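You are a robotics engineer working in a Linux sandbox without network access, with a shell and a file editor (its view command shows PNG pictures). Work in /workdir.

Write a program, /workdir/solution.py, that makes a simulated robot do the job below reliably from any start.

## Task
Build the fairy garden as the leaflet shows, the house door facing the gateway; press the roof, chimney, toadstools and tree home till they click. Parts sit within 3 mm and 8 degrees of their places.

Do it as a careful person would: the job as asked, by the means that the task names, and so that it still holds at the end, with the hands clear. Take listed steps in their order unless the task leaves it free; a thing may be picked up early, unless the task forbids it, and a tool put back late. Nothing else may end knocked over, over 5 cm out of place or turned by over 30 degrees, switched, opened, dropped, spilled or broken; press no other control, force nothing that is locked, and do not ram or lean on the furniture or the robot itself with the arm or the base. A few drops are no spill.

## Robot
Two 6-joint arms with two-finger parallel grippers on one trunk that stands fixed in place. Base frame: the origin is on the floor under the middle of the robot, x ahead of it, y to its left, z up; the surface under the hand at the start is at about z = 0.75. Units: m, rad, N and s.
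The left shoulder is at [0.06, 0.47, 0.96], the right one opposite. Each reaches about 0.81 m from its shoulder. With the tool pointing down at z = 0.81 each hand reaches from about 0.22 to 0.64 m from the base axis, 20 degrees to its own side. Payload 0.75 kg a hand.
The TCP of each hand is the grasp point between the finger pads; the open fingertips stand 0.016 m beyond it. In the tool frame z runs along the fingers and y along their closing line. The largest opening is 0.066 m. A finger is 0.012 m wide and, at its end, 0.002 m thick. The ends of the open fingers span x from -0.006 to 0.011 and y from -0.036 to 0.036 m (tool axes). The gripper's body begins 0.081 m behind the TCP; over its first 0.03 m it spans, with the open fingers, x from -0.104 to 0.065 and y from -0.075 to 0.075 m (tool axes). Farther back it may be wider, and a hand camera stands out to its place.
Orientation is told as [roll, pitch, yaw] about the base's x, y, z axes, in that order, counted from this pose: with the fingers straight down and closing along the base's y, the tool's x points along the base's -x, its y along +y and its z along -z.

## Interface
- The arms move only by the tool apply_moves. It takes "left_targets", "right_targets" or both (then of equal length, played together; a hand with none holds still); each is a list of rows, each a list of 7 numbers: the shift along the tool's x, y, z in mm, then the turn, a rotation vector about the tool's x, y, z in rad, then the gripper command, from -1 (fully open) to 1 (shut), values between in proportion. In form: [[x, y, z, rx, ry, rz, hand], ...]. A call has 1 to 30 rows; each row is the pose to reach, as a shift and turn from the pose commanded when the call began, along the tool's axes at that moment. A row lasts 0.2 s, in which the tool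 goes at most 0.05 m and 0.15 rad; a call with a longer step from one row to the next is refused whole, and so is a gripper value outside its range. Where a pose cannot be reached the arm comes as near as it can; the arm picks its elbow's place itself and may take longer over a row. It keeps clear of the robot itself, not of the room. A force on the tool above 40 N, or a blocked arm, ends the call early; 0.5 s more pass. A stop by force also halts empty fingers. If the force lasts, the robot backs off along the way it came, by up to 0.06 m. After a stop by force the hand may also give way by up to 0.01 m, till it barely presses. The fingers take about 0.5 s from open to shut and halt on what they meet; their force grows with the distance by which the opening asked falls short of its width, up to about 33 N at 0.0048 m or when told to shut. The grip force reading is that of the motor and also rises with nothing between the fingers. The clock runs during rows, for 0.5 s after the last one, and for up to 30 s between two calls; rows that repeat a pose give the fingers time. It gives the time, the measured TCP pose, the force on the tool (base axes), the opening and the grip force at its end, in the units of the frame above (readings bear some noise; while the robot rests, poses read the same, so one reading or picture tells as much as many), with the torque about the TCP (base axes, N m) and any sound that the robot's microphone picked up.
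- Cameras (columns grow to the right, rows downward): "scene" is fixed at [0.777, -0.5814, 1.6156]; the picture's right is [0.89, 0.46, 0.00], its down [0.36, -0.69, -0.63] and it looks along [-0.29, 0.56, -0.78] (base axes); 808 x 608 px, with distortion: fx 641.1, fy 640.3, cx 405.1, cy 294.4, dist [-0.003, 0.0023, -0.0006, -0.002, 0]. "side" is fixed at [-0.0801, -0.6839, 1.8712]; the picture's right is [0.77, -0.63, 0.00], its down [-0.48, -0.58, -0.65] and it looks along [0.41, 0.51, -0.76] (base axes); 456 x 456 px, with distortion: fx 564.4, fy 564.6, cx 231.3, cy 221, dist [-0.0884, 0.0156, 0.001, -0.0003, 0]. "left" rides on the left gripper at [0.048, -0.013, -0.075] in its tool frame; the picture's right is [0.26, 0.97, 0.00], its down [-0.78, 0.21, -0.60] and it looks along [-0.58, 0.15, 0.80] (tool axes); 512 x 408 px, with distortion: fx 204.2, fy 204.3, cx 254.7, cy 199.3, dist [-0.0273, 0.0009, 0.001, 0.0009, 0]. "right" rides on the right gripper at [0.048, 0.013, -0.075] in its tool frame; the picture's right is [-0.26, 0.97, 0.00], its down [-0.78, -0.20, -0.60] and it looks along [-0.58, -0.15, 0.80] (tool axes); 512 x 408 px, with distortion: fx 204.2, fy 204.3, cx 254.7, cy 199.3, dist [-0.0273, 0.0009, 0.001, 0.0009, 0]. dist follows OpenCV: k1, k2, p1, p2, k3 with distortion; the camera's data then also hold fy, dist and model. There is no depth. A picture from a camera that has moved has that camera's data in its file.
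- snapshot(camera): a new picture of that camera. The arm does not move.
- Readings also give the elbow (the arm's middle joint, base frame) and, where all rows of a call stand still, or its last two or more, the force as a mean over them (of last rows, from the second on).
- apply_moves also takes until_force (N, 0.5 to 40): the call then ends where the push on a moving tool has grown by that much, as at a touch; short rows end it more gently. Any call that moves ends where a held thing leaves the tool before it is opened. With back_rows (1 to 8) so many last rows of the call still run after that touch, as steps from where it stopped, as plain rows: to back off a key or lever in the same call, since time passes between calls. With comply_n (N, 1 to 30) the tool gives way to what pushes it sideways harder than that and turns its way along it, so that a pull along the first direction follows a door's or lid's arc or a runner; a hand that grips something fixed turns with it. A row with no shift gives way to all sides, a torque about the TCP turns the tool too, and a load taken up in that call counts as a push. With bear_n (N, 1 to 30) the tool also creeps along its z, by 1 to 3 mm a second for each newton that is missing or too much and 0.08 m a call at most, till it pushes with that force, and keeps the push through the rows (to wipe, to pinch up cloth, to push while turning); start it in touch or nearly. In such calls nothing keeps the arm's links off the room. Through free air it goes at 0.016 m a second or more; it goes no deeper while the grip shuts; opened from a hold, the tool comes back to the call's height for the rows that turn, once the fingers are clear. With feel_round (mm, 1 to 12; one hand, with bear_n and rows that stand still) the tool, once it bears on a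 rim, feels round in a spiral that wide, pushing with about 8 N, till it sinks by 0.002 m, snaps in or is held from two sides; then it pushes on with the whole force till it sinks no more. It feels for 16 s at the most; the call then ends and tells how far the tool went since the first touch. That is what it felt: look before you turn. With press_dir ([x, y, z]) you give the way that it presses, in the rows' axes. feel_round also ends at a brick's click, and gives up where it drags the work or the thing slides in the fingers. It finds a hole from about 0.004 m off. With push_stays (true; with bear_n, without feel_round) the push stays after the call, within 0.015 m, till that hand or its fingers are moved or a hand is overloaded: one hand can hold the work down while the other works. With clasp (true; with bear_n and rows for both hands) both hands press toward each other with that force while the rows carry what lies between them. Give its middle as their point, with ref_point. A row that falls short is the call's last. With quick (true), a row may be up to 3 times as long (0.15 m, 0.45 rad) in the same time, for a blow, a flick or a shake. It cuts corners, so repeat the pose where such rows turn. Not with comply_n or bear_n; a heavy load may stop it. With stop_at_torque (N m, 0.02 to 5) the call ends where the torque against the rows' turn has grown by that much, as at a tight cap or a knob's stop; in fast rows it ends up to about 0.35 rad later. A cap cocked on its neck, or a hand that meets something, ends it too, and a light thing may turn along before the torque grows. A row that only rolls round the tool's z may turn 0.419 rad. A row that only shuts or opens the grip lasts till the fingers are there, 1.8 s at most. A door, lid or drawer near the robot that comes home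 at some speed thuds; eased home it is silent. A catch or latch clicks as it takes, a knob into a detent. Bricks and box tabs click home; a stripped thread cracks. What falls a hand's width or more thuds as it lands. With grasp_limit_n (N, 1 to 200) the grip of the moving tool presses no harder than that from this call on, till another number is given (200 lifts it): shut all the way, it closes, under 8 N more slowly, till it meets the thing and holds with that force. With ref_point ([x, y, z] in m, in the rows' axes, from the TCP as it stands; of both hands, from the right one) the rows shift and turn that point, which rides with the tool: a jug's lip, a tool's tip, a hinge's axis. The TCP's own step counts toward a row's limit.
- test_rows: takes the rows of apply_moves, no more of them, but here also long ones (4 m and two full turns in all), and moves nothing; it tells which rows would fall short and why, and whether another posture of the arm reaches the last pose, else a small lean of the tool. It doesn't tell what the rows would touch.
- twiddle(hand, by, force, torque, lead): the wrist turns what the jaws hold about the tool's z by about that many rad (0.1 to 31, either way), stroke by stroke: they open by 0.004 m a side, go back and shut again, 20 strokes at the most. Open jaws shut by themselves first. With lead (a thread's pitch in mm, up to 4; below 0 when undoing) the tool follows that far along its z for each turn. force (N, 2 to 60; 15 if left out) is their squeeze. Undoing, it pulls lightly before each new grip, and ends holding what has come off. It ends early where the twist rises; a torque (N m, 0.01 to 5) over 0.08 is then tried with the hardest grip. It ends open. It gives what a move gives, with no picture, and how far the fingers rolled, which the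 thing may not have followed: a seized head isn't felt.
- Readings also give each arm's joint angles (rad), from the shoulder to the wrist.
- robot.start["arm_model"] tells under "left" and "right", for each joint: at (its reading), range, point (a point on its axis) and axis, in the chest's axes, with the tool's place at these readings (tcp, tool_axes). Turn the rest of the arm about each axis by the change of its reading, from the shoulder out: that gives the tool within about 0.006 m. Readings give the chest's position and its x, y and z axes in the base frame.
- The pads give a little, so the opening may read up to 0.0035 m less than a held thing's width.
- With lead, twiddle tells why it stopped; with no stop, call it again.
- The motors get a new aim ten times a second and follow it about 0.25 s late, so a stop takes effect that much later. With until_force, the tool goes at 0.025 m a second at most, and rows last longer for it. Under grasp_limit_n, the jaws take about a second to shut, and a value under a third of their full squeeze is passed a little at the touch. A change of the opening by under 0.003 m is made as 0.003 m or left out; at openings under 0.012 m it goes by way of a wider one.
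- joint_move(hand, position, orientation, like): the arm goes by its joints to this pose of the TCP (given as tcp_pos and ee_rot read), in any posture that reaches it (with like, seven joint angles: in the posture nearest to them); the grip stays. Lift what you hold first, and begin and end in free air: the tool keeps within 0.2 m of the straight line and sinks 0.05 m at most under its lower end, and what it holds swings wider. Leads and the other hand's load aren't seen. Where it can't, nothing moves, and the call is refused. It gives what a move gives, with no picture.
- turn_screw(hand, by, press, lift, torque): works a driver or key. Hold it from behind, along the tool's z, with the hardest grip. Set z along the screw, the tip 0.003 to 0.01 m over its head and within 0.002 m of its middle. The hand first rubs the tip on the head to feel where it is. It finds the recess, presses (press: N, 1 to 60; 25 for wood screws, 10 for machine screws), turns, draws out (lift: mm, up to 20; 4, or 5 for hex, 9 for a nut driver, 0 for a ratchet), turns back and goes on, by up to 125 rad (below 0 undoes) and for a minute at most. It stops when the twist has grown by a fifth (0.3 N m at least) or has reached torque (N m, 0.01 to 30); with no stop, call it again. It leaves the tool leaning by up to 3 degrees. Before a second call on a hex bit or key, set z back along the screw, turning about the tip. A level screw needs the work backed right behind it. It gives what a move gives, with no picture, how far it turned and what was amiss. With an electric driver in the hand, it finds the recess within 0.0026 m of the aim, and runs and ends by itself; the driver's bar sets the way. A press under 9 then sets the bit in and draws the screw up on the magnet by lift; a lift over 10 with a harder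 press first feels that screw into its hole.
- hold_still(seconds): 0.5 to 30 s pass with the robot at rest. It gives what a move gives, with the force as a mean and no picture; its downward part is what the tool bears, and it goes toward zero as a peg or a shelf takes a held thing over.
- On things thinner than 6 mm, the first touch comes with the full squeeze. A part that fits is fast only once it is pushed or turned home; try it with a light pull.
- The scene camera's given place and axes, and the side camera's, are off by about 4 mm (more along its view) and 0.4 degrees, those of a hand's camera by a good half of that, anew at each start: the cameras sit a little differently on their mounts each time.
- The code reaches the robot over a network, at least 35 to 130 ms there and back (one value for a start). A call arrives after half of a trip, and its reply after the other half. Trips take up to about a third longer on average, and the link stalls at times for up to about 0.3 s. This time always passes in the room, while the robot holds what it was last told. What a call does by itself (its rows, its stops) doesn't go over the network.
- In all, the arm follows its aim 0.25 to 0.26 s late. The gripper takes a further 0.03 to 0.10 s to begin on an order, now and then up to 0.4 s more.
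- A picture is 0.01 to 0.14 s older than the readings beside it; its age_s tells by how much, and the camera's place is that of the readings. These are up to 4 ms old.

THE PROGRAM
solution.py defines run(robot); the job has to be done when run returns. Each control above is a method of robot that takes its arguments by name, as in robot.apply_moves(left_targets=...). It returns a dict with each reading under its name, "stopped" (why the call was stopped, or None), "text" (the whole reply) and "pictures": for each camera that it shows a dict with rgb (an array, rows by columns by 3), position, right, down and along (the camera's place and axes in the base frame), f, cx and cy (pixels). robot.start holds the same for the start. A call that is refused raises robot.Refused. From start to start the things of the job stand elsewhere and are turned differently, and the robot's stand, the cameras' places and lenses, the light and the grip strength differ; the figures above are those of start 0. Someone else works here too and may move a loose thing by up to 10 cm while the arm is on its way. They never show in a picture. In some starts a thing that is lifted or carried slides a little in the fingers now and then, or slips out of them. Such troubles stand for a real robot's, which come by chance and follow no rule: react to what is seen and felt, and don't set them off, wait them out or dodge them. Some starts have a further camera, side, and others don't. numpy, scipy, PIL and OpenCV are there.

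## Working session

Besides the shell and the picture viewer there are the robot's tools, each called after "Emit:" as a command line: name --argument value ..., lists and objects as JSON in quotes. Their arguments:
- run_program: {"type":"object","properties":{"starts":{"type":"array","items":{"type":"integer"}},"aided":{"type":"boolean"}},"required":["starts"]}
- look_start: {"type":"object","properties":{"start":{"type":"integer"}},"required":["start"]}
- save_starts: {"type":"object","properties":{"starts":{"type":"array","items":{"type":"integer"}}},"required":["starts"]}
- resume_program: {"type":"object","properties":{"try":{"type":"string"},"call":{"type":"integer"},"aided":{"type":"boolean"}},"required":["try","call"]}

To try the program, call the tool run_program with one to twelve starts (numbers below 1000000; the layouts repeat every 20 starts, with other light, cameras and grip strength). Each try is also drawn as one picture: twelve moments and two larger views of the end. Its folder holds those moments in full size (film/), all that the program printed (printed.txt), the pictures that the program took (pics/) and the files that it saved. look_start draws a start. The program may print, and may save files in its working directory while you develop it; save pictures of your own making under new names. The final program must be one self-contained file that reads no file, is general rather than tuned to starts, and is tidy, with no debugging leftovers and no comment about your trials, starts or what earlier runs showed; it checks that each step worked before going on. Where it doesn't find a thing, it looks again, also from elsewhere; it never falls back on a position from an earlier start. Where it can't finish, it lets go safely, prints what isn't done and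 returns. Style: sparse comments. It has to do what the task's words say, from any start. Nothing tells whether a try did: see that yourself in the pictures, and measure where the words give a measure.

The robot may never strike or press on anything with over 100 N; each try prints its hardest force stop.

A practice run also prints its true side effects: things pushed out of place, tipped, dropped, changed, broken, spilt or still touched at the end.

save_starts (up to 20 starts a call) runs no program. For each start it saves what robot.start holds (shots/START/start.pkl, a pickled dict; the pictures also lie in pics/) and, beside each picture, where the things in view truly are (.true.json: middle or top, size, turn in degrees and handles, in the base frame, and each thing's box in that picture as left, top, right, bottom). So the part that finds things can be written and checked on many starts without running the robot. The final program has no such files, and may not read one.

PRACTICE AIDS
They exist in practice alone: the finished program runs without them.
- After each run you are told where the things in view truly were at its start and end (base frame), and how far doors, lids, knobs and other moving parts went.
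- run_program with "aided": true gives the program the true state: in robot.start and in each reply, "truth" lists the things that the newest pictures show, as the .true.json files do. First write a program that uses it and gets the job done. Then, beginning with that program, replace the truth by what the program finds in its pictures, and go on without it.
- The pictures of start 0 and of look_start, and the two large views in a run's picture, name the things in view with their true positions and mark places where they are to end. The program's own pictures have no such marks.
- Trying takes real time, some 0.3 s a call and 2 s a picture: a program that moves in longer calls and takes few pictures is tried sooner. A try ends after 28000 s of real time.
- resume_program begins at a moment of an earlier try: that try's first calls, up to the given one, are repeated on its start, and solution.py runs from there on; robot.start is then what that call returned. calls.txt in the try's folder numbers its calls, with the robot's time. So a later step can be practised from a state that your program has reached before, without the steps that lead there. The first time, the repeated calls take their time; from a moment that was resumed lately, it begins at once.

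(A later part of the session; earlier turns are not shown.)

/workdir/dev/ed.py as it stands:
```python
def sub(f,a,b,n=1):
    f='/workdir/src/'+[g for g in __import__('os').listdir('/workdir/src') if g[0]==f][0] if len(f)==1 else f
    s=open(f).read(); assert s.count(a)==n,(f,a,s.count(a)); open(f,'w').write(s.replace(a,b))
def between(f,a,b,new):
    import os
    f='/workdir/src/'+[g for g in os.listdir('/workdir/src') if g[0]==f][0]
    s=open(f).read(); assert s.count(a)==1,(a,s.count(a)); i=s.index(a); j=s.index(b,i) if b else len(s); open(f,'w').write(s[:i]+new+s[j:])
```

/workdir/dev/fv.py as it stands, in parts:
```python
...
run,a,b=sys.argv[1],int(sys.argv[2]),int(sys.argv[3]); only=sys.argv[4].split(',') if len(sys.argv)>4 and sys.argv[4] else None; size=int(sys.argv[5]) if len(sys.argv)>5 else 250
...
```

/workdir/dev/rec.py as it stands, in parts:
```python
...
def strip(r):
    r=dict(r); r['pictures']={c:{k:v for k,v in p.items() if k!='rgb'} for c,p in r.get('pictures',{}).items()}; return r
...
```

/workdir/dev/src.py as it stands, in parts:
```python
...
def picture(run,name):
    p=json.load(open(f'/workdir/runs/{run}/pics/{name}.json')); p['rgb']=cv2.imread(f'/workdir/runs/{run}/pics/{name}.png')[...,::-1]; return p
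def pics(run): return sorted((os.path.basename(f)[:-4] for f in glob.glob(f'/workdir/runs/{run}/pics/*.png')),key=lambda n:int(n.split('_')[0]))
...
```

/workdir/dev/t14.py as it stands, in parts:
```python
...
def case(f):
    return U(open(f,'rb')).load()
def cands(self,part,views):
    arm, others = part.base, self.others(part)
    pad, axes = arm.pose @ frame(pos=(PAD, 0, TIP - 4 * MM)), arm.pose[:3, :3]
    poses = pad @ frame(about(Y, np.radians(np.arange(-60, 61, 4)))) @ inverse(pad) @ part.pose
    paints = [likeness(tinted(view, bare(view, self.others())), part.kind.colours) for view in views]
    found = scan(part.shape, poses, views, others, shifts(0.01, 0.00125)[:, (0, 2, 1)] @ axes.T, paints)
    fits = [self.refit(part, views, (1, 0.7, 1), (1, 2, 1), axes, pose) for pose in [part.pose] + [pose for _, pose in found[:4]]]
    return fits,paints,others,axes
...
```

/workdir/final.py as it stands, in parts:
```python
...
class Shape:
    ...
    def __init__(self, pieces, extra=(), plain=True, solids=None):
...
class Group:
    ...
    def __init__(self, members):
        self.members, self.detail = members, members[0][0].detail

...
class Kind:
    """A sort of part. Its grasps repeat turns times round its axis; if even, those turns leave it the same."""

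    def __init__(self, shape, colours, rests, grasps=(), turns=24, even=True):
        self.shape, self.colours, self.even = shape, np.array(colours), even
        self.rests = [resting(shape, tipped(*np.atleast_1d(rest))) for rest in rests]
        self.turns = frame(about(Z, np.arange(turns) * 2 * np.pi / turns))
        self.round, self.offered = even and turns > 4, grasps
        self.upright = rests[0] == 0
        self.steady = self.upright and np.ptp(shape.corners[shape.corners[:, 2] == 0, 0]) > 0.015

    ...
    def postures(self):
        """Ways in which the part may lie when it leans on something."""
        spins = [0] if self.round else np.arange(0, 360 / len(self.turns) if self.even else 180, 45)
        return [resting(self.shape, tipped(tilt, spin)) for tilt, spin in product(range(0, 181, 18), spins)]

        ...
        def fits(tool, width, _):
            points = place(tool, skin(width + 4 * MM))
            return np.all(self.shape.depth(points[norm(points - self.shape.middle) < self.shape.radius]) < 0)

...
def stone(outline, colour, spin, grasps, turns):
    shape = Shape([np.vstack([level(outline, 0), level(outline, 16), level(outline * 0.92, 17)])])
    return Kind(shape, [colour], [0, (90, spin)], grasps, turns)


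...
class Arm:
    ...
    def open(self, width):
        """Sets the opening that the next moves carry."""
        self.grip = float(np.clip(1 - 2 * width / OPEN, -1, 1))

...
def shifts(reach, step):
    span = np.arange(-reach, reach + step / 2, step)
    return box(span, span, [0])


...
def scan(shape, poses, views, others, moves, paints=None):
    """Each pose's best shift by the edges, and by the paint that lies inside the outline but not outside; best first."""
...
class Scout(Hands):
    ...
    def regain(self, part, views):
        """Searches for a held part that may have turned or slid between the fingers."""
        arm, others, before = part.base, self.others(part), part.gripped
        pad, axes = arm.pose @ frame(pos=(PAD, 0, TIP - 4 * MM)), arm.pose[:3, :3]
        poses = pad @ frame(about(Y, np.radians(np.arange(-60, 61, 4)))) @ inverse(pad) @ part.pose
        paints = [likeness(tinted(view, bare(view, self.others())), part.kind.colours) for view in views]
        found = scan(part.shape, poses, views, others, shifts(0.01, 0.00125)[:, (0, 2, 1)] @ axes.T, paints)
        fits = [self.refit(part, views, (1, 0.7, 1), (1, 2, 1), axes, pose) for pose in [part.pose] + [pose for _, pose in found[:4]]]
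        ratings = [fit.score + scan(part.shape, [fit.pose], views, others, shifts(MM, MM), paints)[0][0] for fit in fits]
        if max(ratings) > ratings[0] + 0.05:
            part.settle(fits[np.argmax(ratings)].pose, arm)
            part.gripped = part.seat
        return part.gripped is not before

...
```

View /workdir/v/a.png

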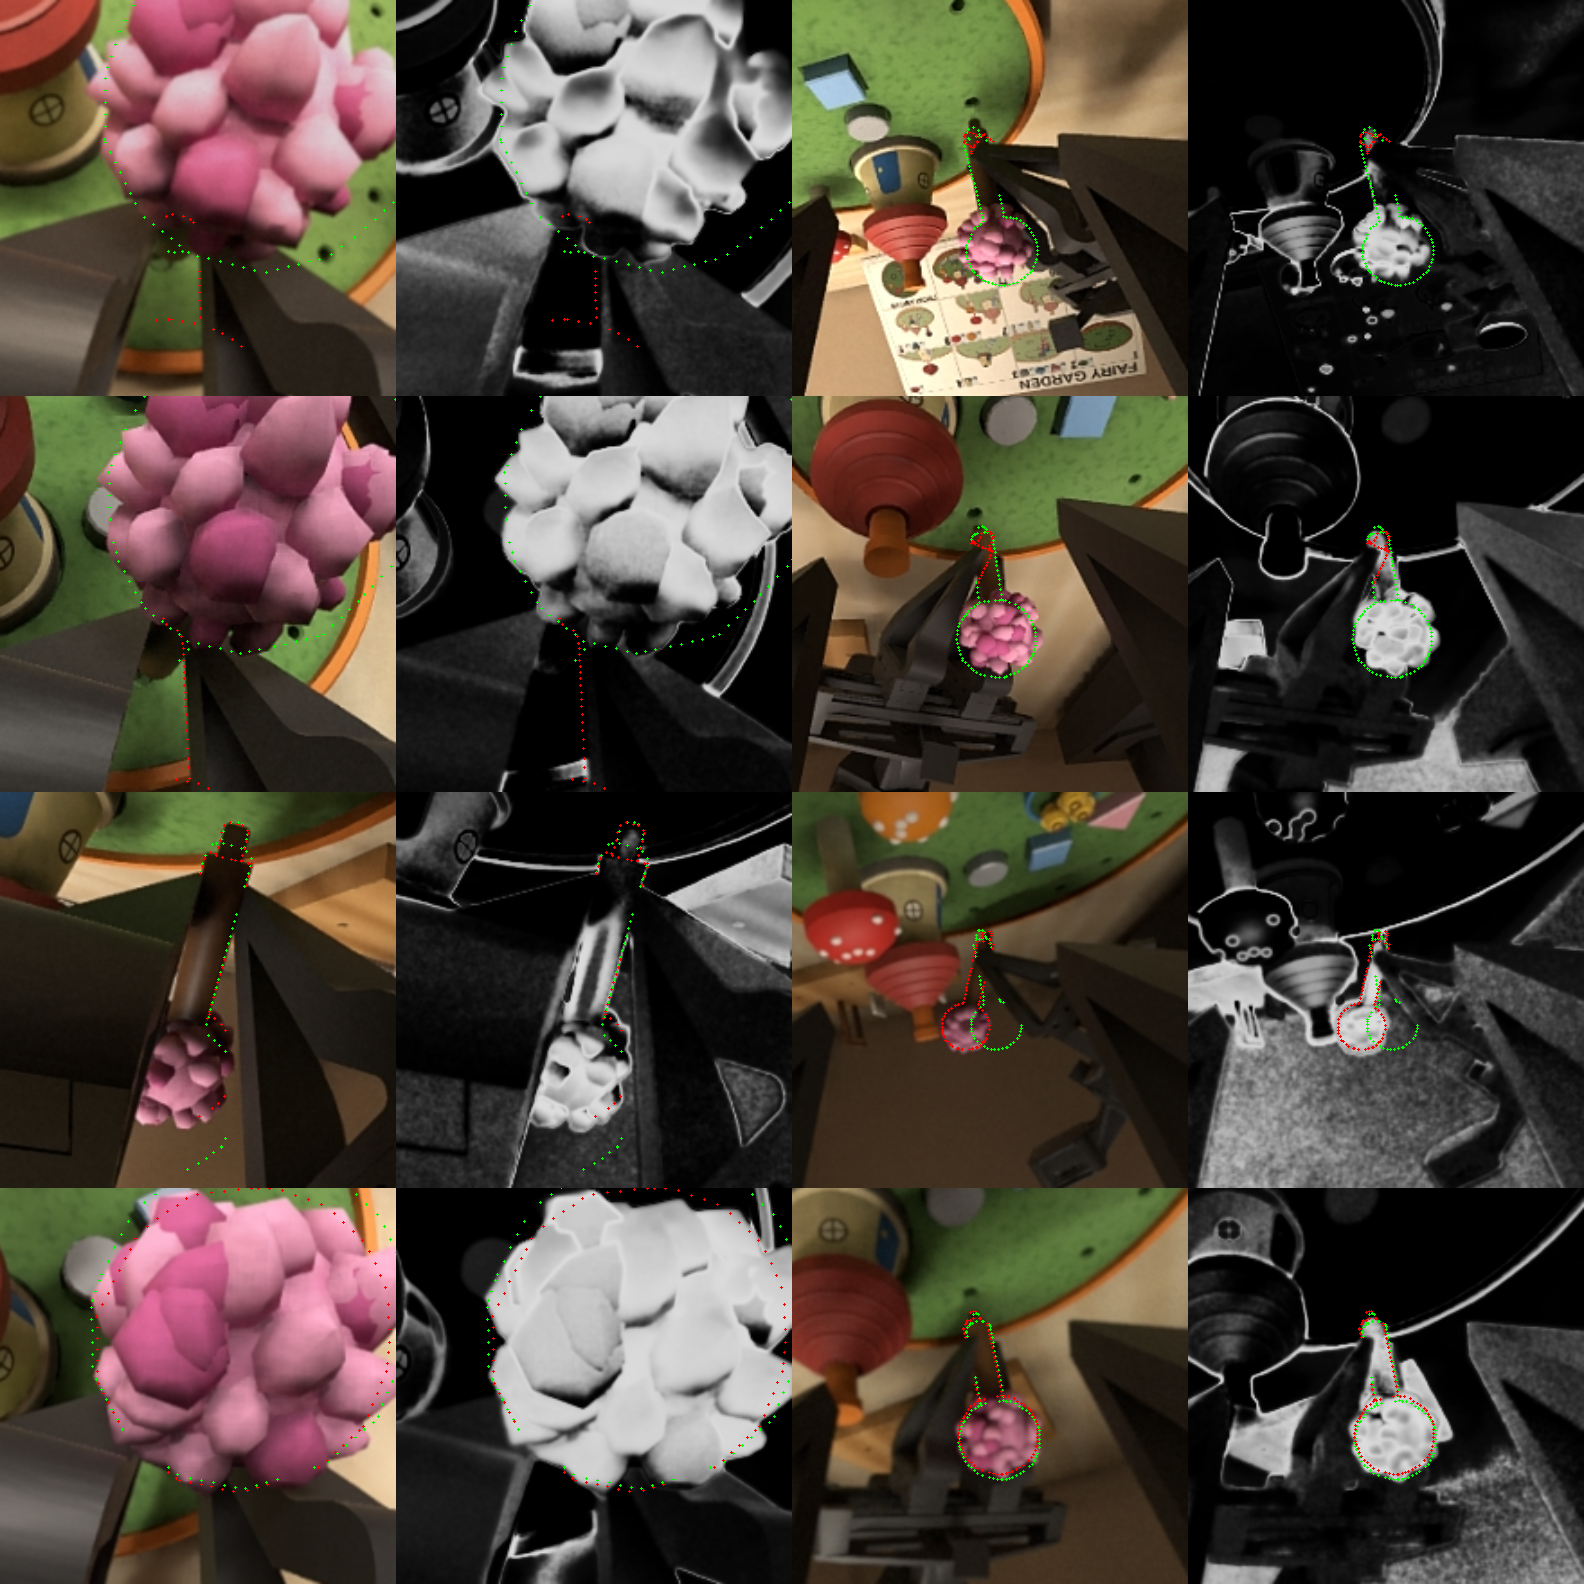

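```bash
cd /workdir/dev; cat > t15.py <<'E'
from t14 import *
for i,f in enumerate(sorted(glob.glob('/tmp/reg/*.pkl'))):
    if i%2!=int(sys.argv[1]): continue
    B,part,views=case(f); fits,paints,others,axes=cands(B,part,views)
    r=np.array([fit.score+scan(part.shape,[fit.pose],views,others,shifts(MM,MM),paints)[0][0] for fit in fits]); n=np.array([fit.count for fit in fits])
    s=n/max(n.max(),1); r2=s*r+(1-s)*0.5
    def d(r):
        k=r.argmax(); g=gap(part.pose, fits[k].pose) @ np.kron(np.eye(2), axes)
        return f'{r[0]:.2f}->{r[k]:.2f} '+(f'CHG {np.degrees(g[4]):.0f}deg {g[0]/MM:.0f},{g[2]/MM:.0f}' if r[k]>r[0]+0.05 else '-')
    print(f[9:-4],part.name,n,'|',d(r),'|',d(r2),flush=True)
E
export OMP_NUM_THREADS=1; (python t15.py 0 >/tmp/a0.txt & python t15.py 1 >/tmp/a1.txt; wait); sort /tmp/a0.txt /tmp/a1.txt | grep CHG
```

```text
034_start110_519 tall stalk [148 188 164 186 193] | 0.47->1.00 CHG 40deg 28,9 | 0.47->0.92 CHG 40deg 28,9
034_start112_403 roof [288 290 289 289 282] | 0.78->0.86 CHG -9deg -3,0 | 0.78->0.85 CHG -9deg -3,0
034_start113_404 roof [265 264 267 272 269] | 1.22->1.28 CHG 8deg 0,3 | 1.20->1.27 CHG 8deg 0,3
034_start113_793 tree [245 252 251 250 252] | 0.88->0.97 CHG -1deg -3,1 | 0.86->0.97 CHG -1deg -3,1
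034_start119_854 tree [252 264 260 268 266] | 0.79->0.84 - | 0.78->0.83 CHG 2deg -0,0
035_start128_214 roof [288 307 305 305 304] | 0.94->1.43 CHG 13deg 3,-1 | 0.91->1.43 CHG 14deg 3,-1
037_start148_653 tree [250 250 239  91 262] | 0.75->0.90 CHG 59deg 11,2 | 0.74->0.80 CHG 3deg -1,6
037_start150_737 tree [155 162 160 161 161] | 0.87->1.32 CHG 28deg 4,-7 | 0.86->1.31 CHG 28deg 4,-7
037_start155_301 house [382 377 377 368 375] | 0.93->1.11 CHG -1deg 2,-6 | 0.93->1.10 CHG -1deg 2,-6
037_start155_367 roof [313 316 308 313 313] | 0.78->0.85 CHG -19deg -3,2 | 0.78->0.85 CHG -21deg -3,2
038_start159_783 tree [254 249 256  79  78] | 0.71->0.83 CHG 43deg 8,1 | 0.71->0.81 CHG -2deg -5,5
038_start159_794 tree [ 80  58  52 137 177] | 0.66->0.74 CHG 30deg 17,2 | 0.57->0.69 CHG 30deg 17,2
038_start159_805 tree [114 106  97 114  82] | 0.69->0.84 CHG -26deg -18,7 | 0.69->0.79 CHG -26deg -18,7
038_start159_816 tree [ 95 169 101 115 159] | 0.70->0.83 CHG 5deg 4,-5 | 0.61->0.71 CHG 7deg 7,-5
038_start159_823 tree [ 96 101  97  90  91] | 0.79->0.89 CHG -13deg -6,-2 | 0.77->0.89 CHG -13deg -6,-2
038_start159_829 tree [103  72  91  88  75] | 0.81->0.96 CHG -9deg -4,3 | 0.81->0.85 -
038_start161_681 tree [251 252 264 252 267] | 0.80->0.88 CHG 2deg -1,-3 | 0.78->0.88 CHG 2deg -1,-3
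038_start162_276 house [325 310 300 338 290] | 0.33->0.98 CHG 1deg -13,4 | 0.34->0.98 CHG 1deg -13,4
038_start163_655 fence 1 [201 220 217 221 220] | 0.75->1.03 CHG 1deg -0,8 | 0.73->1.03 CHG 1deg -0,8
038_start163_729 fence 3 [212 243 238 248 240] | 0.74->1.14 CHG 3deg 1,10 | 0.71->1.12 CHG 1deg 1,11
038_start164_764 flower pot [200 200 201 200 200] | 0.93->1.32 CHG -9deg 3,1 | 0.93->1.31 CHG -8deg 3,2
038_start165_173 square stone [186 181 180 181 181] | 1.23->1.30 CHG 3deg -0,6 | 1.23->1.27 -
038_start165_179 square stone [168 172 172 194 117] | 1.12->1.20 CHG 61deg 9,-16 | 1.04->1.07 -
038_start165_710 tree [264 269 270 268 273] | 0.90->0.98 CHG -1deg 2,-4 | 0.89->0.97 CHG -1deg 2,-4
```

```bash
cd /workdir; sed -n 1,75p runs/038_start160/dev.txt | cut -c1-200
```

```text
   5 p0      # left hand out of reach, approached as far as the arm can row 8 (row 8: the arm would meet the other arm; short by 0.004 m and 0.087 rad)
   5 p0   MISHAP a move fell short
  11 p0     risk right 80.87 16 False
  13 p0   CLASH 1 True 0.01 0.01
  47 p16  rack 0.74
  47 p16  leaflet 0.61
  47 p16  found roof 1.92 [422.2 -240.8 750.1] 0.30 0.65
  47 p16  found red cap 1.65 [354.2 -65.7 749.1] 0.46 1.60
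  47 p16  found square stone 1.49 [550.4 -169.2 750.1] 2.13 0.91
  47 p16  found three-sided stone 1.52 [507.3 -161.6 749.9] 1.35 0.78
  47 p16  found flower pot 1.58 [703.8 -285.9 749.5] 2.25 1.09
  47 p16  found tree 1.42 [666.0 222.1 755.1] 79.77 1.39
  47 p16  found house 1.06 [501.4 -404.6 748.2] 0.30
  47 p16  found round stone 1.53 [430.6 -343.3 749.6] 0.65 0.80
  47 p16  found block 1.63 [630.5 -161.9 751.1] 1.83 1.57
  47 p16  found orange cap 1.37 [264.1 -263.8 750.1] 0.16 0.66
  47 p16  found chimney 1.32 [349.2 391.2 755.3] 84.39 0.64
  47 p16  found tall stalk 1.21 [641.0 216.4 757.5] 89.96 1.21
  47 p16  found short stalk 1.16 [643.7 393.6 757.3] 90.05
  47 p16  bay [535.7 12.6 750.0] [360.0 20.0 750.0] 4.53 ['red cap']
  49 p17  study red cap 1.78/0
  49 p17  direct red cap right 0.02 left 0.1 0.0 right 0.0 0.0
  49 p17    via right 0.02 0.00 [540.0 -270.0 750.0]
  51 p18    aim 0.83 [-0.2 0.3 -0.1]
  62 p18  pick red cap right tilt 0.16 off [-0.1 0.4 -0.9 -5.2 -4.6 -2.6] width 38.70 40.00
  68 p18  put red cap [-0.9 -0.8 -1.1 -5.5 1.9 7.4] [-2.8 -1.1 3.6]
  85 p19  rim left 0.04 6.90 [0.2 -0.8 2.4 -2.0 9.6 10.8]
  86 p19    dragged [-2.9 -2.8 2.9 -4.5 8.3 -2.0] [10.9 -5.3 1.3] 6.20
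 110 p29  ===== round stone clock 204.00 cpu 34
 112 p30  study round stone 1.09/2 0.32/92 0.28/270
 114 p31  study round stone 1.09/1 0.04/108
 116 p32  study round stone 1.47/199 1.18/1
 118 p33  study round stone 1.25/196 0.50/224 0.29/259
 118 p33  rummage round stone 1.18 [431.6 -341.9 755.0] 176.83 1.18 [431.5 -342.0 755.1] 177.24 0.73 [444.6 135.6 758.3] 169.50
 118 p33  direct round stone left inf left inf 0.0 right 26.8 0.1
 118 p33    wedged right -0.17 [-0.9 0.1 -1.4 -4.3 42.4 30.2] 0.02 0.04
 118 p33    via right 0 -0.17 [360.0 -330.0 750.0]
 120 p34  MISHAP the round stone has moved
 127 p35  study round stone 0.89/260 0.89/3 0.33/79
 129 p36  study round stone 1.08/1 0.27/95 0.21/294
 131 p37  study round stone 1.46/199 1.17/1
 133 p38  study round stone 1.32/196 0.76/157 0.50/222
 133 p38  rummage round stone 1.10 [431.5 -342.3 755.7] 179.16 1.10 [431.5 -342.3 755.7] 179.18 0.75 [445.4 135.8 758.1] 170.17
 133 p38  direct round stone left inf left inf 0.0 right 0.4 0.1
 133 p38    via left inf inf None
 133 p38    passing right 0.81 [516.9 -95.2 913.5]
 135 p39    aim 0.64 [-0.6 -0.7 3.2]
 145 p39  pick round stone right tilt 4.29 off [0.0 -4.1 -3.9 12.7 -5.9 -3.6] width 23.00 24.00
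 150 p41    meet 0.80 123 [1.1 1.2 2.2 -39.7 2.7 11.5]
 161 p41  pick round stone left tilt 79.70 off [-0.0 1.3 1.8 0.6 -2.3 -2.1] width 22.90 24.00
 169 p43    in hand 0.75 [0.7 -0.0 1.9 -1.0 -6.4 0.1] [0.0 0.0 0.0]
 176 p45    in hand 0.76 [-1.7 0.1 5.0 -2.0 -9.2 0.1] [0.0 0.0 0.0]
 178 p45    at [0.0 0.0] [0.7 1.1 1.2 -6.0 9.2 2.5] | true-est [-0.3 -0.3 0.3] yaw 23 tilt 179 z 31.0
 181 p45    in [0.4 0.3 1.0 -6.8 9.3 0.2] [0.0 -0.7 1.7]
 182 p45    press 4 0.90 [0.3 -0.7 6.8] 0
 187 p47    left False 0.82 [0.3 0.5 -0.6 17.7 1.2 2.4] | true-est [-0.5 -0.5 -0.5] yaw 22 tilt 180 z 21.0
 187 p47  ===== square stone clock 334.30 cpu 50
 190 p48  study square stone 1.40/2
 190 p48  direct square stone right 0.23 left inf 0.0 right 0.0 0.1
 192 p49    aim 0.71 [0.5 0.3 -2.6]
 202 p49  STOP stopped in row 1 (right hand): the held thing left the tool; the commanded pose is now the measured one
 203 p49  pick square stone right tilt 2.97 off [0.1 -1.0 2.4 3.1 4.3 -3.4] width 21.00 22.00
 208 p51    in hand 0.84 [-4.8 0.8 5.0 -1.3 15.8 4.6] [0.0 0.0 0.0]
 215 p53    in hand 0.79 [-0.6 -0.7 1.9 -2.9 7.9 3.3] [0.0 0.0 0.0]
 215 p53    again [-0.9 -1.4 -4.1 -12.2 -5.5 -6.4]
 222 p55    in hand 0.87 [-0.0 -0.6 -0.6 -1.5 14.9 1.9] [0.0 0.0 0.0]
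 226 p55    at [0.0 0.0] [-0.1 -1.3 5.1 3.5 -10.5 11.7] | true-est [0.1 0.8 0.4] yaw 90 tilt 1 z 36.0
 229 p55    in [2.0 3.6 10.7 24.5 -18.5 10.1] [-0.3 1.7 0.5]
 238 p57    in hand 0.89 [0.1 -0.6 -0.7 -2.1 11.5 1.7] [0.0 0.0 0.0]
 240 p57    at [0.0 0.0] [-0.5 -0.5 1.0 5.8 6.1 -5.9] | true-est [-0.0 0.1 0.5] yaw 89 tilt 1 z 32.0
 243 p57    in [-0.4 0.6 2.8 9.1 5.8 -6.4] [1.4 1.2 1.3]
 244 p57    press 4 2.06 [2.2 4.0 8.4] 0
 249 p59    left False 0.83 [-0.3 -0.3 -1.0 -3.2 11.0 -11.7] | true-est [0.6 -0.3 -0.5] yaw 90 tilt 0 z 21.0
 249 p59  ===== three-sided stone clock 403.70 cpu 52
 252 p60  study three-sided stone 1.20/2 0.71/387 0.68/316
```

```bash
cd /workdir; cat > dev/mis.py <<'E'
import glob,collections,sys
C=collections.Counter(); n=0
for f in sorted(glob.glob('/workdir/runs/0*/dev.txt')):
    run=f.split('/')[3]
    if run[:3] not in sys.argv[1:]: continue
    n+=1; cur='start'; seq=[]
    for l in open(f):
        if '=====' in l: cur=l.split('===== ')[1].split(' clock')[0]
        if 'MISHAP' in l: seq.append(cur+': '+l.split('MISHAP ')[1].strip()[:60])
    if seq: print(run,' | '.join(seq)[:420])
print(n)
E
python dev/mis.py 031 032 034 037 038
```

```text
031_start66 start: stopped in row 1 (left hand): the held thing left the tool;  | three-sided stone: stopped in row 1 (right hand): the held thing left the tool; | roof: stopped in row 1 (right hand): the held thing left the tool; | roof: stopped in row 1 (right hand): the held thing left the tool; | short stalk: stopped in row 1 (left hand): the held thing left the tool;  | tree: stopped in row 11 (left hand): the held thing le
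031_start73 roof: stopped in row 1 (right hand): the held thing left the tool;
031_start75 square stone: stopped in row 1 (right hand): the held thing left the tool; | square stone: stopped in row 1 (right hand): the held thing left the tool; | three-sided stone: stopped in row 1 (right hand): the held thing left the tool; | three-sided stone: stopped in row 1 (right hand): the held thing left the tool; | three-sided stone: stopped in row 1 (right hand): the held thing left the tool; | three-sided stone: s
031_start77 start: stopped in row 1 (right hand): the held thing left the tool; | short stalk: the short stalk can't be gripped | short stalk: stopped in row 1 (left hand): the held thing left the tool;  | tree: stopped in row 1 (left hand): the held thing left the tool; 
031_start79 start: the three-sided stone has moved | start: stopped in row 1 (left hand): the held thing left the tool;  | start: stopped in row 1 (left hand): the held thing left the tool;  | start: stopped in row 1 (left hand): the held thing left the tool;  | start: stopped in row 1 (left hand): the held thing left the tool; 
031_start80 start: stopped in row 1 (right hand): the held thing left the tool; | round stone: the saucer isn't where it was | tall stalk: stopped in row 1 (left hand): the held thing left the tool;  | tall stalk: stopped in row 1 (left hand): the held thing left the tool;  | tall stalk: stopped in row 1 (left hand): the held thing left the tool; 
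031_start81 square stone: the square stone can't be brought home | tall stalk: stopped in row 1 (left hand): the held thing left the tool;  | red cap: stopped in row 1 (right hand): the held thing left the tool;
031_start82 start: stopped in row 1 (left hand): the held thing left the tool;  | start: the saucer isn't where it was | start: stopped in row 1 (right hand): the held thing left the tool; | start: stopped in row 1 (right hand): the held thing left the tool; | start: stopped in row 1 (right hand): the held thing left the tool;
032_start84 short stalk: the short stalk isn't between the fingers | fence 2: stopped in row 8 (left hand): the held thing left the tool; 
032_start85 short stalk: stopped in row 7 (left hand): the held thing left the tool;  | tree: the tree has turned in the fingers
034_start109 start: the saucer isn't where it was | house: dropped on purpose | tall stalk: dropped on purpose | tree: the tree isn't between the fingers | fence 1: dropped on purpose | fence 1: stopped in row 3 (left hand): the arm was blocked (hand on s | fence 1: stopped in row 3 (left hand): the arm was blocked (hand on s | fence 1: stopped in row 3 (left hand): the arm was blocked (hand on s | fence 2: stopped in row 3 (left
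034_start110 start: dropped on purpose | chimney: dropped on purpose | chimney: dropped on purpose | tall stalk: the tall stalk has turned in the fingers | tall stalk: dropped on purpose | tall stalk: dropped on purpose | orange cap: dropped on purpose | orange cap: dropped on purpose | fence 2: dropped on purpose | fence 2: the fence 2 can't be brought home
034_start111 start: out of reach | start: out of reach | start: out of reach | start: out of reach | start: out of reach
034_start112 roof: the roof doesn't go in | roof: stopped in row 3 (right hand): the held thing left the tool; | roof: the roof has turned in the fingers | chimney: dropped on purpose | fence 1: dropped on purpose | house: the house doesn't sit right | house: the house doesn't sit right | house: the house doesn't sit right | house: the house doesn't sit right
034_start113 start: dropped on purpose
034_start114 tall stalk: dropped on purpose | short stalk: dropped on purpose | gateway: dropped on purpose | gateway: out of reach
034_start115 house: dropped on purpose | roof: dropped on purpose | tall stalk: dropped on purpose | tree: dropped on purpose
034_start116 start: dropped on purpose | house: dropped on purpose | chimney: dropped on purpose | chimney: dropped on purpose | chimney: the chimney isn't between the fingers | chimney: the chimney has moved | tall stalk: the tall stalk can't be gripped | tall stalk: the tall stalk can't be gripped | tall stalk: the tall stalk can't be gripped | tall stalk: the tall stalk can't be gripped | fence 3: dropped on purpose | chimney:
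034_start117 chimney: dropped on purpose | tall stalk: the tall stalk doesn't go in | short stalk: out of reach
034_start118 start: a move fell short | three-sided stone: dropped on purpose
034_start120 start: dropped on purpose | round stone: dropped on purpose | round stone: dropped on purpose | roof: dropped on purpose | tree: stopped in row 10 (left hand): the held thing left the tool; | fence 1: dropped on purpose | fence 1: dropped on purpose | fence 1: the fence 1 isn't between the fingers | fence 1: the fence 1 isn't between the fingers | fence 1: the fence 1 isn't between the fingers | fence 1: the fence 1 
037_start147 house: stopped in row 18 (right hand): the held thing left the tool | tall stalk: the tall stalk isn't between the fingers
037_start148 tree: a move fell short | tree: a move fell short | tree: a move fell short | tree: a move fell short | fence 1: a move fell short | fence 1: a move fell short | fence 1: a move fell short | fence 1: a move fell short | fence 2: a move fell short | fence 2: a move fell short | fence 2: a move fell short | fence 2: a move fell short | fence 3: a move fell short | fence 3: a move fell short | fence 3: a move fell short
037_start149 house: the house isn't between the fingers | roof: stopped in row 2 (right hand): the held thing left the tool; | roof: stopped in row 3 (left hand): the force on the tool passed i
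037_start150 short stalk: stopped in row 1 (left hand): the force on the tool passed i | tree: the tree has turned in the fingers
037_start151 tree: the tree isn't between the fingers
037_start152 start: the saucer isn't where it was
037_start153 house: the house has moved
037_start155 roof: the roof has slipped in the fingers | roof: stopped in row 5 (right hand): the held thing left the tool;
037_start156 round stone: the saucer isn't where it was
038_start157 start: a move fell short
038_start158 tree: the tree isn't between the fingers
038_start159 tree: the tree has turned in the fingers | tree: the tree has turned in the fingers | tree: the tree has turned in the fingers | tree: the tree has turned in the fingers
038_start160 start: a move fell short | round stone: the round stone has moved | roof: stopped in row 5 (right hand): the held thing left the tool; | tall stalk: the tall stalk isn't between the fingers | tall stalk: stopped in row 7 (left hand): the held thing left the tool; 
038_start162 start: a move fell short | house: stopped in row 3 (right hand): the held thing left the tool;
038_start165 square stone: the square stone has turned in the fingers | house: the house has moved
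038_start167 start: a move fell short
038_start168 roof: stopped in row 5 (right hand): the held thing left the tool;
52
```

```bash
cd /workdir/dev; cat fv.py | head -30; python - <<'E'
import glob,cv2,numpy as np
fs=[f for f in sorted(glob.glob('/workdir/runs/038_start160/pics/*.png')) if '/000' not in f]
ims=[cv2.imread(fs[k-1]) for k in (30,31,32,33)]
print([fs[k-1][-16:] for k in (30,31,32,33)])
cv2.imwrite('/workdir/v/a.png',cv2.resize(np.vstack([np.hstack(ims[:2]),np.hstack(ims[2:])]),None,fx=1.4,fy=1.4))
E
```

```text
# sheet of logged fits: fv.py run first last [names]
from src import *
run,a,b=sys.argv[1],int(sys.argv[2]),int(sys.argv[3]); only=sys.argv[4].split(',') if len(sys.argv)>4 and sys.argv[4] else None; size=int(sys.argv[5]) if len(sys.argv)>5 else 250
SH={'saucer':SAUCER,'rack':RACK,'block':BLOCK.shape,'leaflet':LEAFLET,**{n:k.shape for n,k,*_ in STEPS}}
names=[n for n in pics(run) if n[:3]!='000']; ims=[]
for name,views,start,pose,score,count,sur in pickle.load(open(f'/workdir/runs/{run}/fits.pkl','rb')):
    for n,P in views:
        if a<=n<=b and (name in only if only else name!='saucer'):
            ims.append(overlay(View(picture(run,names[n-1]),P),[(SH[name],pose)],size,text=f'p{n} {name[:9]} {score:.2f} n{count} s{sur:.1f}'))
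print(len(ims)); save('a',grid(ims[:30],min(len(ims),1500//size)))
['cs/1055_left.png', 's/1056_right.png', 'cs/1061_left.png', 's/1062_right.png']
```

View /workdir/v/a.png

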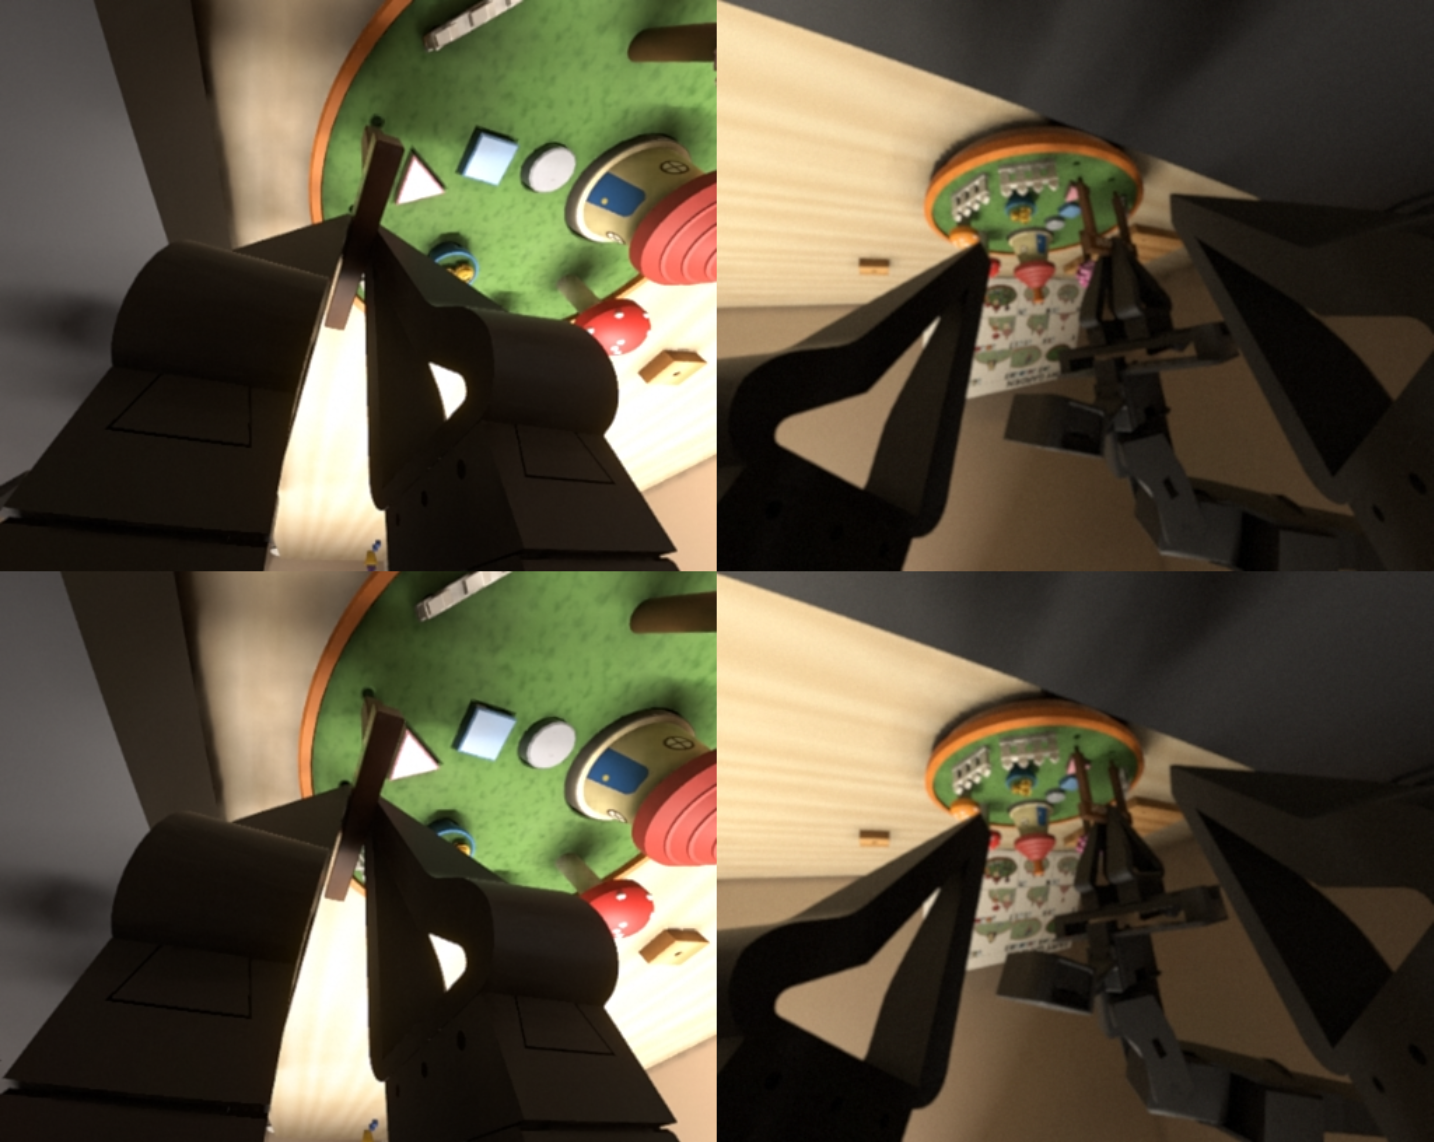

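```bash
cd /workdir/dev; python - <<'E'
from src import *
run='038_start160'
names=[n for n in pics(run) if n[:3]!='000']
ims=[picture(run,names[k-1])['rgb'] for k in (30,31,32,33)]
cv2.imwrite('/workdir/v/a.png',cv2.resize(np.vstack([np.hstack(ims[:2]),np.hstack(ims[2:])]),None,fx=1.3,fy=1.3)[...,::-1])
E
```

```text
(no output)
```

View /workdir/v/a.png

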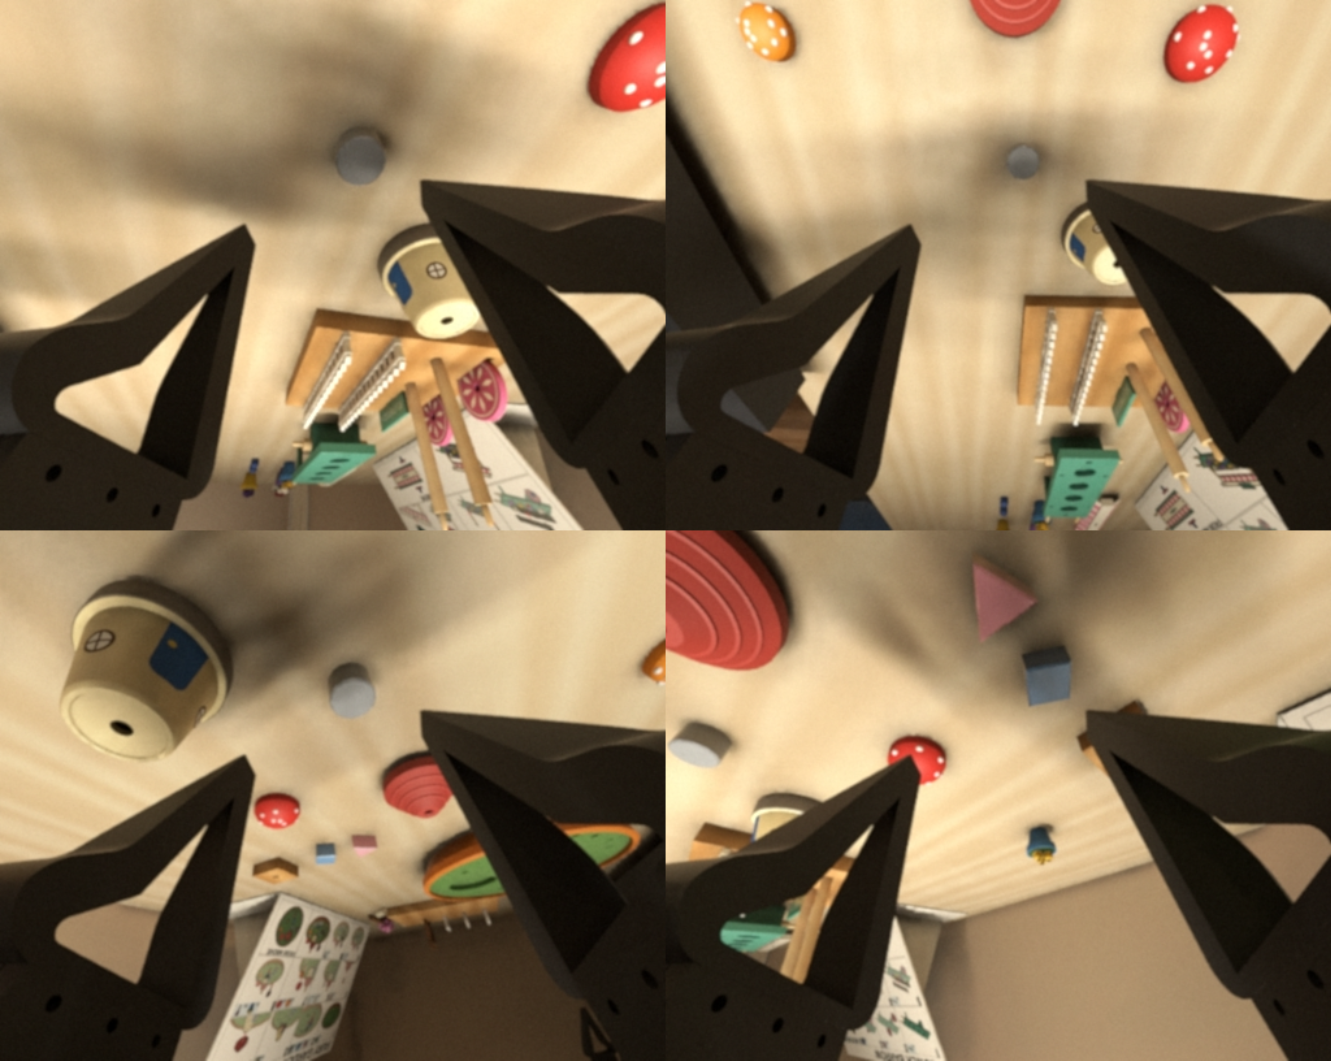

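```bash
cd /workdir/dev; python - <<'E'
from ed import *
sub('i','''        ratings = [fit.score + scan(part.shape, [fit.pose], views, others, shifts(MM, MM), paints)[0][0] for fit in fits]
''','''        shown = np.array([fit.count + 1 for fit in fits]) / max(fit.count + 1 for fit in fits)
        ratings = shown * [fit.score + scan(part.shape, [fit.pose], views, others, shifts(MM, MM), paints)[0][0] - 0.5 for fit in fits]
''')
sub('d','''    def __init__(self, shape, colours, rests, grasps=(), turns=24, even=True):
        self.shape, self.colours, self.even = shape, np.array(colours), even
''','''    def __init__(self, shape, colours, rests, grasps=(), turns=24, even=True, steepest=180):
        self.shape, self.colours, self.even, self.steepest = shape, np.array(colours), even, steepest
''')
sub('d','product(range(0, 181, 18), spins)','product(range(0, self.steepest + 1, 18), spins)')
sub('d','return Kind(shape, [colour], [0, (90, spin)], grasps, turns)','return Kind(shape, [colour], [0, (90, spin)], grasps, turns, steepest=90)')
E
cd ..; for r in 037_start155 038_start160 038_start168 037_start149; do echo "== $r"; awk '/===== roof/{f=1} /===== chimney/{f=0} f' runs/$r/dev.txt | head -24 | cut -c1-170; done
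```

```text
== 037_start155
 312 p70  ===== roof clock 466.00 cpu 53
 312 p70    risk left 14.31 16 False
 315 p71  study roof 1.68/1
 315 p71  direct roof right 0.48 left inf 0.1 right 0.0 0.3
 317 p72    aim 0.74 [-0.5 -0.9 -0.6]
 327 p72  pick roof right tilt 15.00 off [-0.3 -1.2 -0.5 -3.2 -1.0 10.1] width 56.60 58.00
 332 p74    regain 1.27 1.06 0.99 0.98 1.16 [-3.3 -0.5 0.0 -111.2 -54.4 18.3]
 332 p74    in hand 0.71 [-5.1 -0.4 -0.3 -9.0 -61.3 1.3] [-0.3 -0.2 0.3]
 338 p76    regain 1.35 0.99 0.93 0.98 1.11 [2.9 -0.2 0.5 -109.0 14.5 21.8]
 338 p76    in hand 0.67 [4.4 0.4 0.8 1.2 181.8 -1.0] [-0.3 -0.0 0.3]
 338 p76    again [-3.1 -3.6 -2.5 -157.6 123.2 3.4]
 345 p78    regain 0.85 0.90 0.79 0.80 0.76 [-3.9 -0.6 2.9 -19.3 -266.4 2.8]
 345 p78    in hand 0.66 [0.3 -0.1 0.6 -3.7 77.6 2.1] [-0.3 -0.0 0.3]
 345 p78    again [-0.3 -0.8 -0.3 -54.0 43.5 1.1]
 351 p80    regain 0.77 0.76 0.77 0.74 0.76 [0.6 -1.0 -0.4 3.6 16.3 1.1]
 351 p80    in hand 0.65 [-0.2 -0.0 -0.3 -2.5 23.2 1.3] [-0.4 -0.0 0.1]
 355 p80    at [0.0 0.0] [-0.3 -0.2 -0.1 -3.1 16.6 -6.8] | true-est [3.9 0.5 -1.3] yaw -19 tilt 19 z 61.0
 358 p80    in [2.4 1.9 7.3 5.6 0.2 -7.6] [-1.8 -4.1 7.0]
 367 p82    regain 0.78 0.85 0.85 0.78 0.85 [-2.5 -1.8 1.7 10.9 -336.8 -8.8]
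 367 p82    in hand 0.61 [0.5 -0.1 -0.3 -3.6 106.0 1.0] [0.4 0.5 0.3]
 367 p82  MISHAP the roof has slipped in the fingers
 379 p82  put roof [-0.5 0.3 -0.1 -2.1 -1.4 -3.7] [-1.3 -0.5 9.4]
 384 p83  study roof 1.74/2
 384 p83  direct roof right 0.68 left inf 0.1 right 0.1 0.3
== 038_start160
 358 p81  ===== roof clock 548.20 cpu 62
 361 p82  study roof 1.81/1
 361 p82  direct roof right 0.40 left inf 0.1 right 0.0 0.3
 363 p83    aim 0.73 [-0.7 0.8 1.9]
 373 p83  pick roof right tilt 15.09 off [-0.5 1.2 0.8 0.7 -2.7 -3.9] width 56.60 58.00
 375 p83  STOP stopped in row 5 (right hand): the held thing left the tool; the commanded pose is now the measured one
 375 p83  MISHAP stopped in row 5 (right hand): the held thing left the tool; the commanded pose is now the measured one
 388 p87  rummage roof 1.80 [363.8 -236.1 766.3] 15.09 0.25 [417.6 -151.3 781.7] 74.34
 390 p88  study roof 1.75/1
 391 p89  study roof 1.75/2
 391 p89  direct roof right 0.59 left inf 0.1 right 0.0 0.3
 394 p90    aim 0.74 [-0.9 -0.5 2.0]
 404 p90  pick roof right tilt 0.80 off [0.4 0.6 0.9 -1.9 2.5 -1.1] width 56.30 58.00
 409 p92    in hand 0.84 [1.8 0.5 -0.9 0.2 7.7 0.1] [0.2 0.5 0.0]
 416 p94    in hand 0.84 [2.6 0.3 -0.7 2.2 8.3 -0.5] [0.2 0.4 0.1]
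 418 p94    at [0.0 0.0] [-0.6 -0.4 1.1 6.6 3.0 0.2] | true-est [0.5 -0.5 0.4] yaw -6 tilt 1 z 76.0
 421 p94    in [0.2 0.7 1.1 10.1 0.6 0.0] [1.2 1.0 6.2]
 422 p94    press 8 0.44 [-0.5 1.4 14.1] 0
 423 p94    press 11 0.64 [-1.4 -0.4 16.7] 0
 424 p94    press 14 1.01 [-0.6 -1.0 18.0] 0
 425 p94    press 17 3.77 [0.7 3.2 19.3] 0
 426 p94     # heard snap
 426 p94    press 20 6.64 [0.1 0.8 21.9] 1
 431 p96    left True 0.86 [0.1 0.3 0.2 5.2 0.8 22.1] | true-est [-0.3 0.0 0.7] yaw -6 tilt 0 z 68.0
== 038_start168
 352 p73  ===== roof clock 537.20 cpu 52
 355 p74  study roof 1.75/1
 355 p74  direct roof right 0.88 left inf 0.1 right 0.1 0.5
 357 p75    aim 0.83 [-0.3 -0.6 1.1]
 367 p75  pick roof right tilt 30.99 off [-1.2 0.2 0.9 4.7 2.7 -4.6] width 56.90 58.00
 369 p75  STOP stopped in row 5 (right hand): the held thing left the tool; the commanded pose is now the measured one
 369 p75  MISHAP stopped in row 5 (right hand): the held thing left the tool; the commanded pose is now the measured one
 382 p79  rummage roof 1.90 [577.6 -118.0 768.6] 0.71 0.21 [533.0 -39.2 777.2] 108.21
 384 p80  study roof 1.97/1
 385 p81  study roof 1.97/1
 385 p81  direct roof right 0.85 left inf 0.1 right 0.1 0.5
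 387 p82    aim 0.85 [0.5 -0.6 0.3]
 397 p82  pick roof right tilt 30.51 off [-2.3 -1.3 1.2 -10.0 3.8 10.7] width 56.60 58.00
 402 p84    in hand 0.85 [2.9 -1.2 5.2 3.5 -13.2 -2.0] [-0.1 -0.5 0.0]
 408 p86    in hand 0.84 [-0.6 -0.1 0.1 -0.5 -9.5 0.4] [-0.1 -0.4 0.0]
 411 p86    at [0.0 0.0] [-0.6 -0.3 0.6 0.3 6.9 3.4] | true-est [0.5 0.5 0.0] yaw 54 tilt 1 z 75.0
 414 p86    in [2.0 2.1 7.4 13.6 -6.2 1.7] [-0.5 -0.8 3.7]
 422 p88    in hand 0.85 [-0.4 -0.3 -0.6 -0.0 -3.7 -0.0] [-0.1 0.2 -0.2]
 425 p88    at [0.0 0.0] [1.2 -0.2 2.2 4.1 -3.3 1.3] | true-est [-0.3 -0.2 0.7] yaw 54 tilt 0 z 77.0
 428 p88    in [1.2 -0.1 0.9 4.5 -1.7 -1.4] [0.1 0.1 1.5]
 429 p88    press 8 0.24 [1.2 1.4 12.0] 0
 430 p88    press 11 0.27 [0.2 0.1 14.3] 0
 431 p88    press 14 0.52 [2.2 2.4 16.3] 0
 432 p88    press 17 1.29 [3.6 3.8 18.5] 0
== 037_start149
 349 p75  ===== roof clock 477.40 cpu 46
 353 p76  study roof 1.26/3 0.55/8 0.10/13
 353 p76  direct roof right 1.63 left inf 0.1 right 0.6 0.4
 355 p77    aim 0.77 [-2.8 0.6 -6.9]
 365 p77  pick roof right tilt 28.72 off [1.3 -0.5 2.1 5.0 1.3 -5.0] width 56.60 58.00
 370 p79    in hand 0.86 [-2.1 0.1 1.1 1.0 -3.5 -2.0] [-0.4 0.4 -0.3]
 377 p81    in hand 0.87 [-1.9 0.3 1.7 1.1 -7.2 -1.8] [-0.3 0.5 -0.3]
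 379 p81    at [0.0 0.0] [0.4 -1.6 0.4 -10.4 -1.5 -2.1] | true-est [-0.5 -0.2 -0.4] yaw 178 tilt 1 z 74.0
 382 p81    in [1.3 1.7 7.6 5.4 -11.1 4.2] [-1.4 -4.0 5.7]
 390 p83    in hand 0.87 [-1.8 0.1 1.8 0.7 -4.6 -1.5] [-0.0 0.3 -0.3]
 393 p83    at [0.0 0.0] [-0.2 0.0 1.9 6.2 -1.0 0.3] | true-est [-0.1 1.2 0.0] yaw 178 tilt 1 z 76.0
 396 p83    in [0.1 -0.2 2.2 4.3 -1.4 0.6] [-0.4 -2.1 0.8]
 397 p83    press 8 0.40 [-1.3 1.3 11.9] 0
 398 p83    press 11 0.92 [-1.6 -3.3 15.2] 0
 399 p83    press 14 1.63 [-1.4 -0.3 17.4] 0
 400 p83    press 17 2.95 [-0.4 -2.6 19.8] 0
 401 p83     # heard snap
 401 p83    press 20 7.23 [0.6 1.0 18.9] 1
 402 p83  STOP stopped in row 2 (right hand): the held thing left the tool; the commanded pose is now the measured one
 402 p83  MISHAP stopped in row 2 (right hand): the held thing left the tool; the commanded pose is now the measured one
 414 p85    left False 0.84 [0.7 -0.3 -0.2 -2.3 -4.9 12.1] | true-est [0.0 0.4 0.7] yaw 174 tilt 0 z 68.0
 417 p86    left False 0.84 [0.4 -0.3 1.0 6.2 -3.6 0.9] | true-est [0.0 0.4 0.7] yaw 174 tilt 0 z 68.0
 425 p86    press 8 0.28 [-0.6 0.1 13.2] 0
 426 p86    press 12 0.55 [2.1 -3.0 17.5] 0
```

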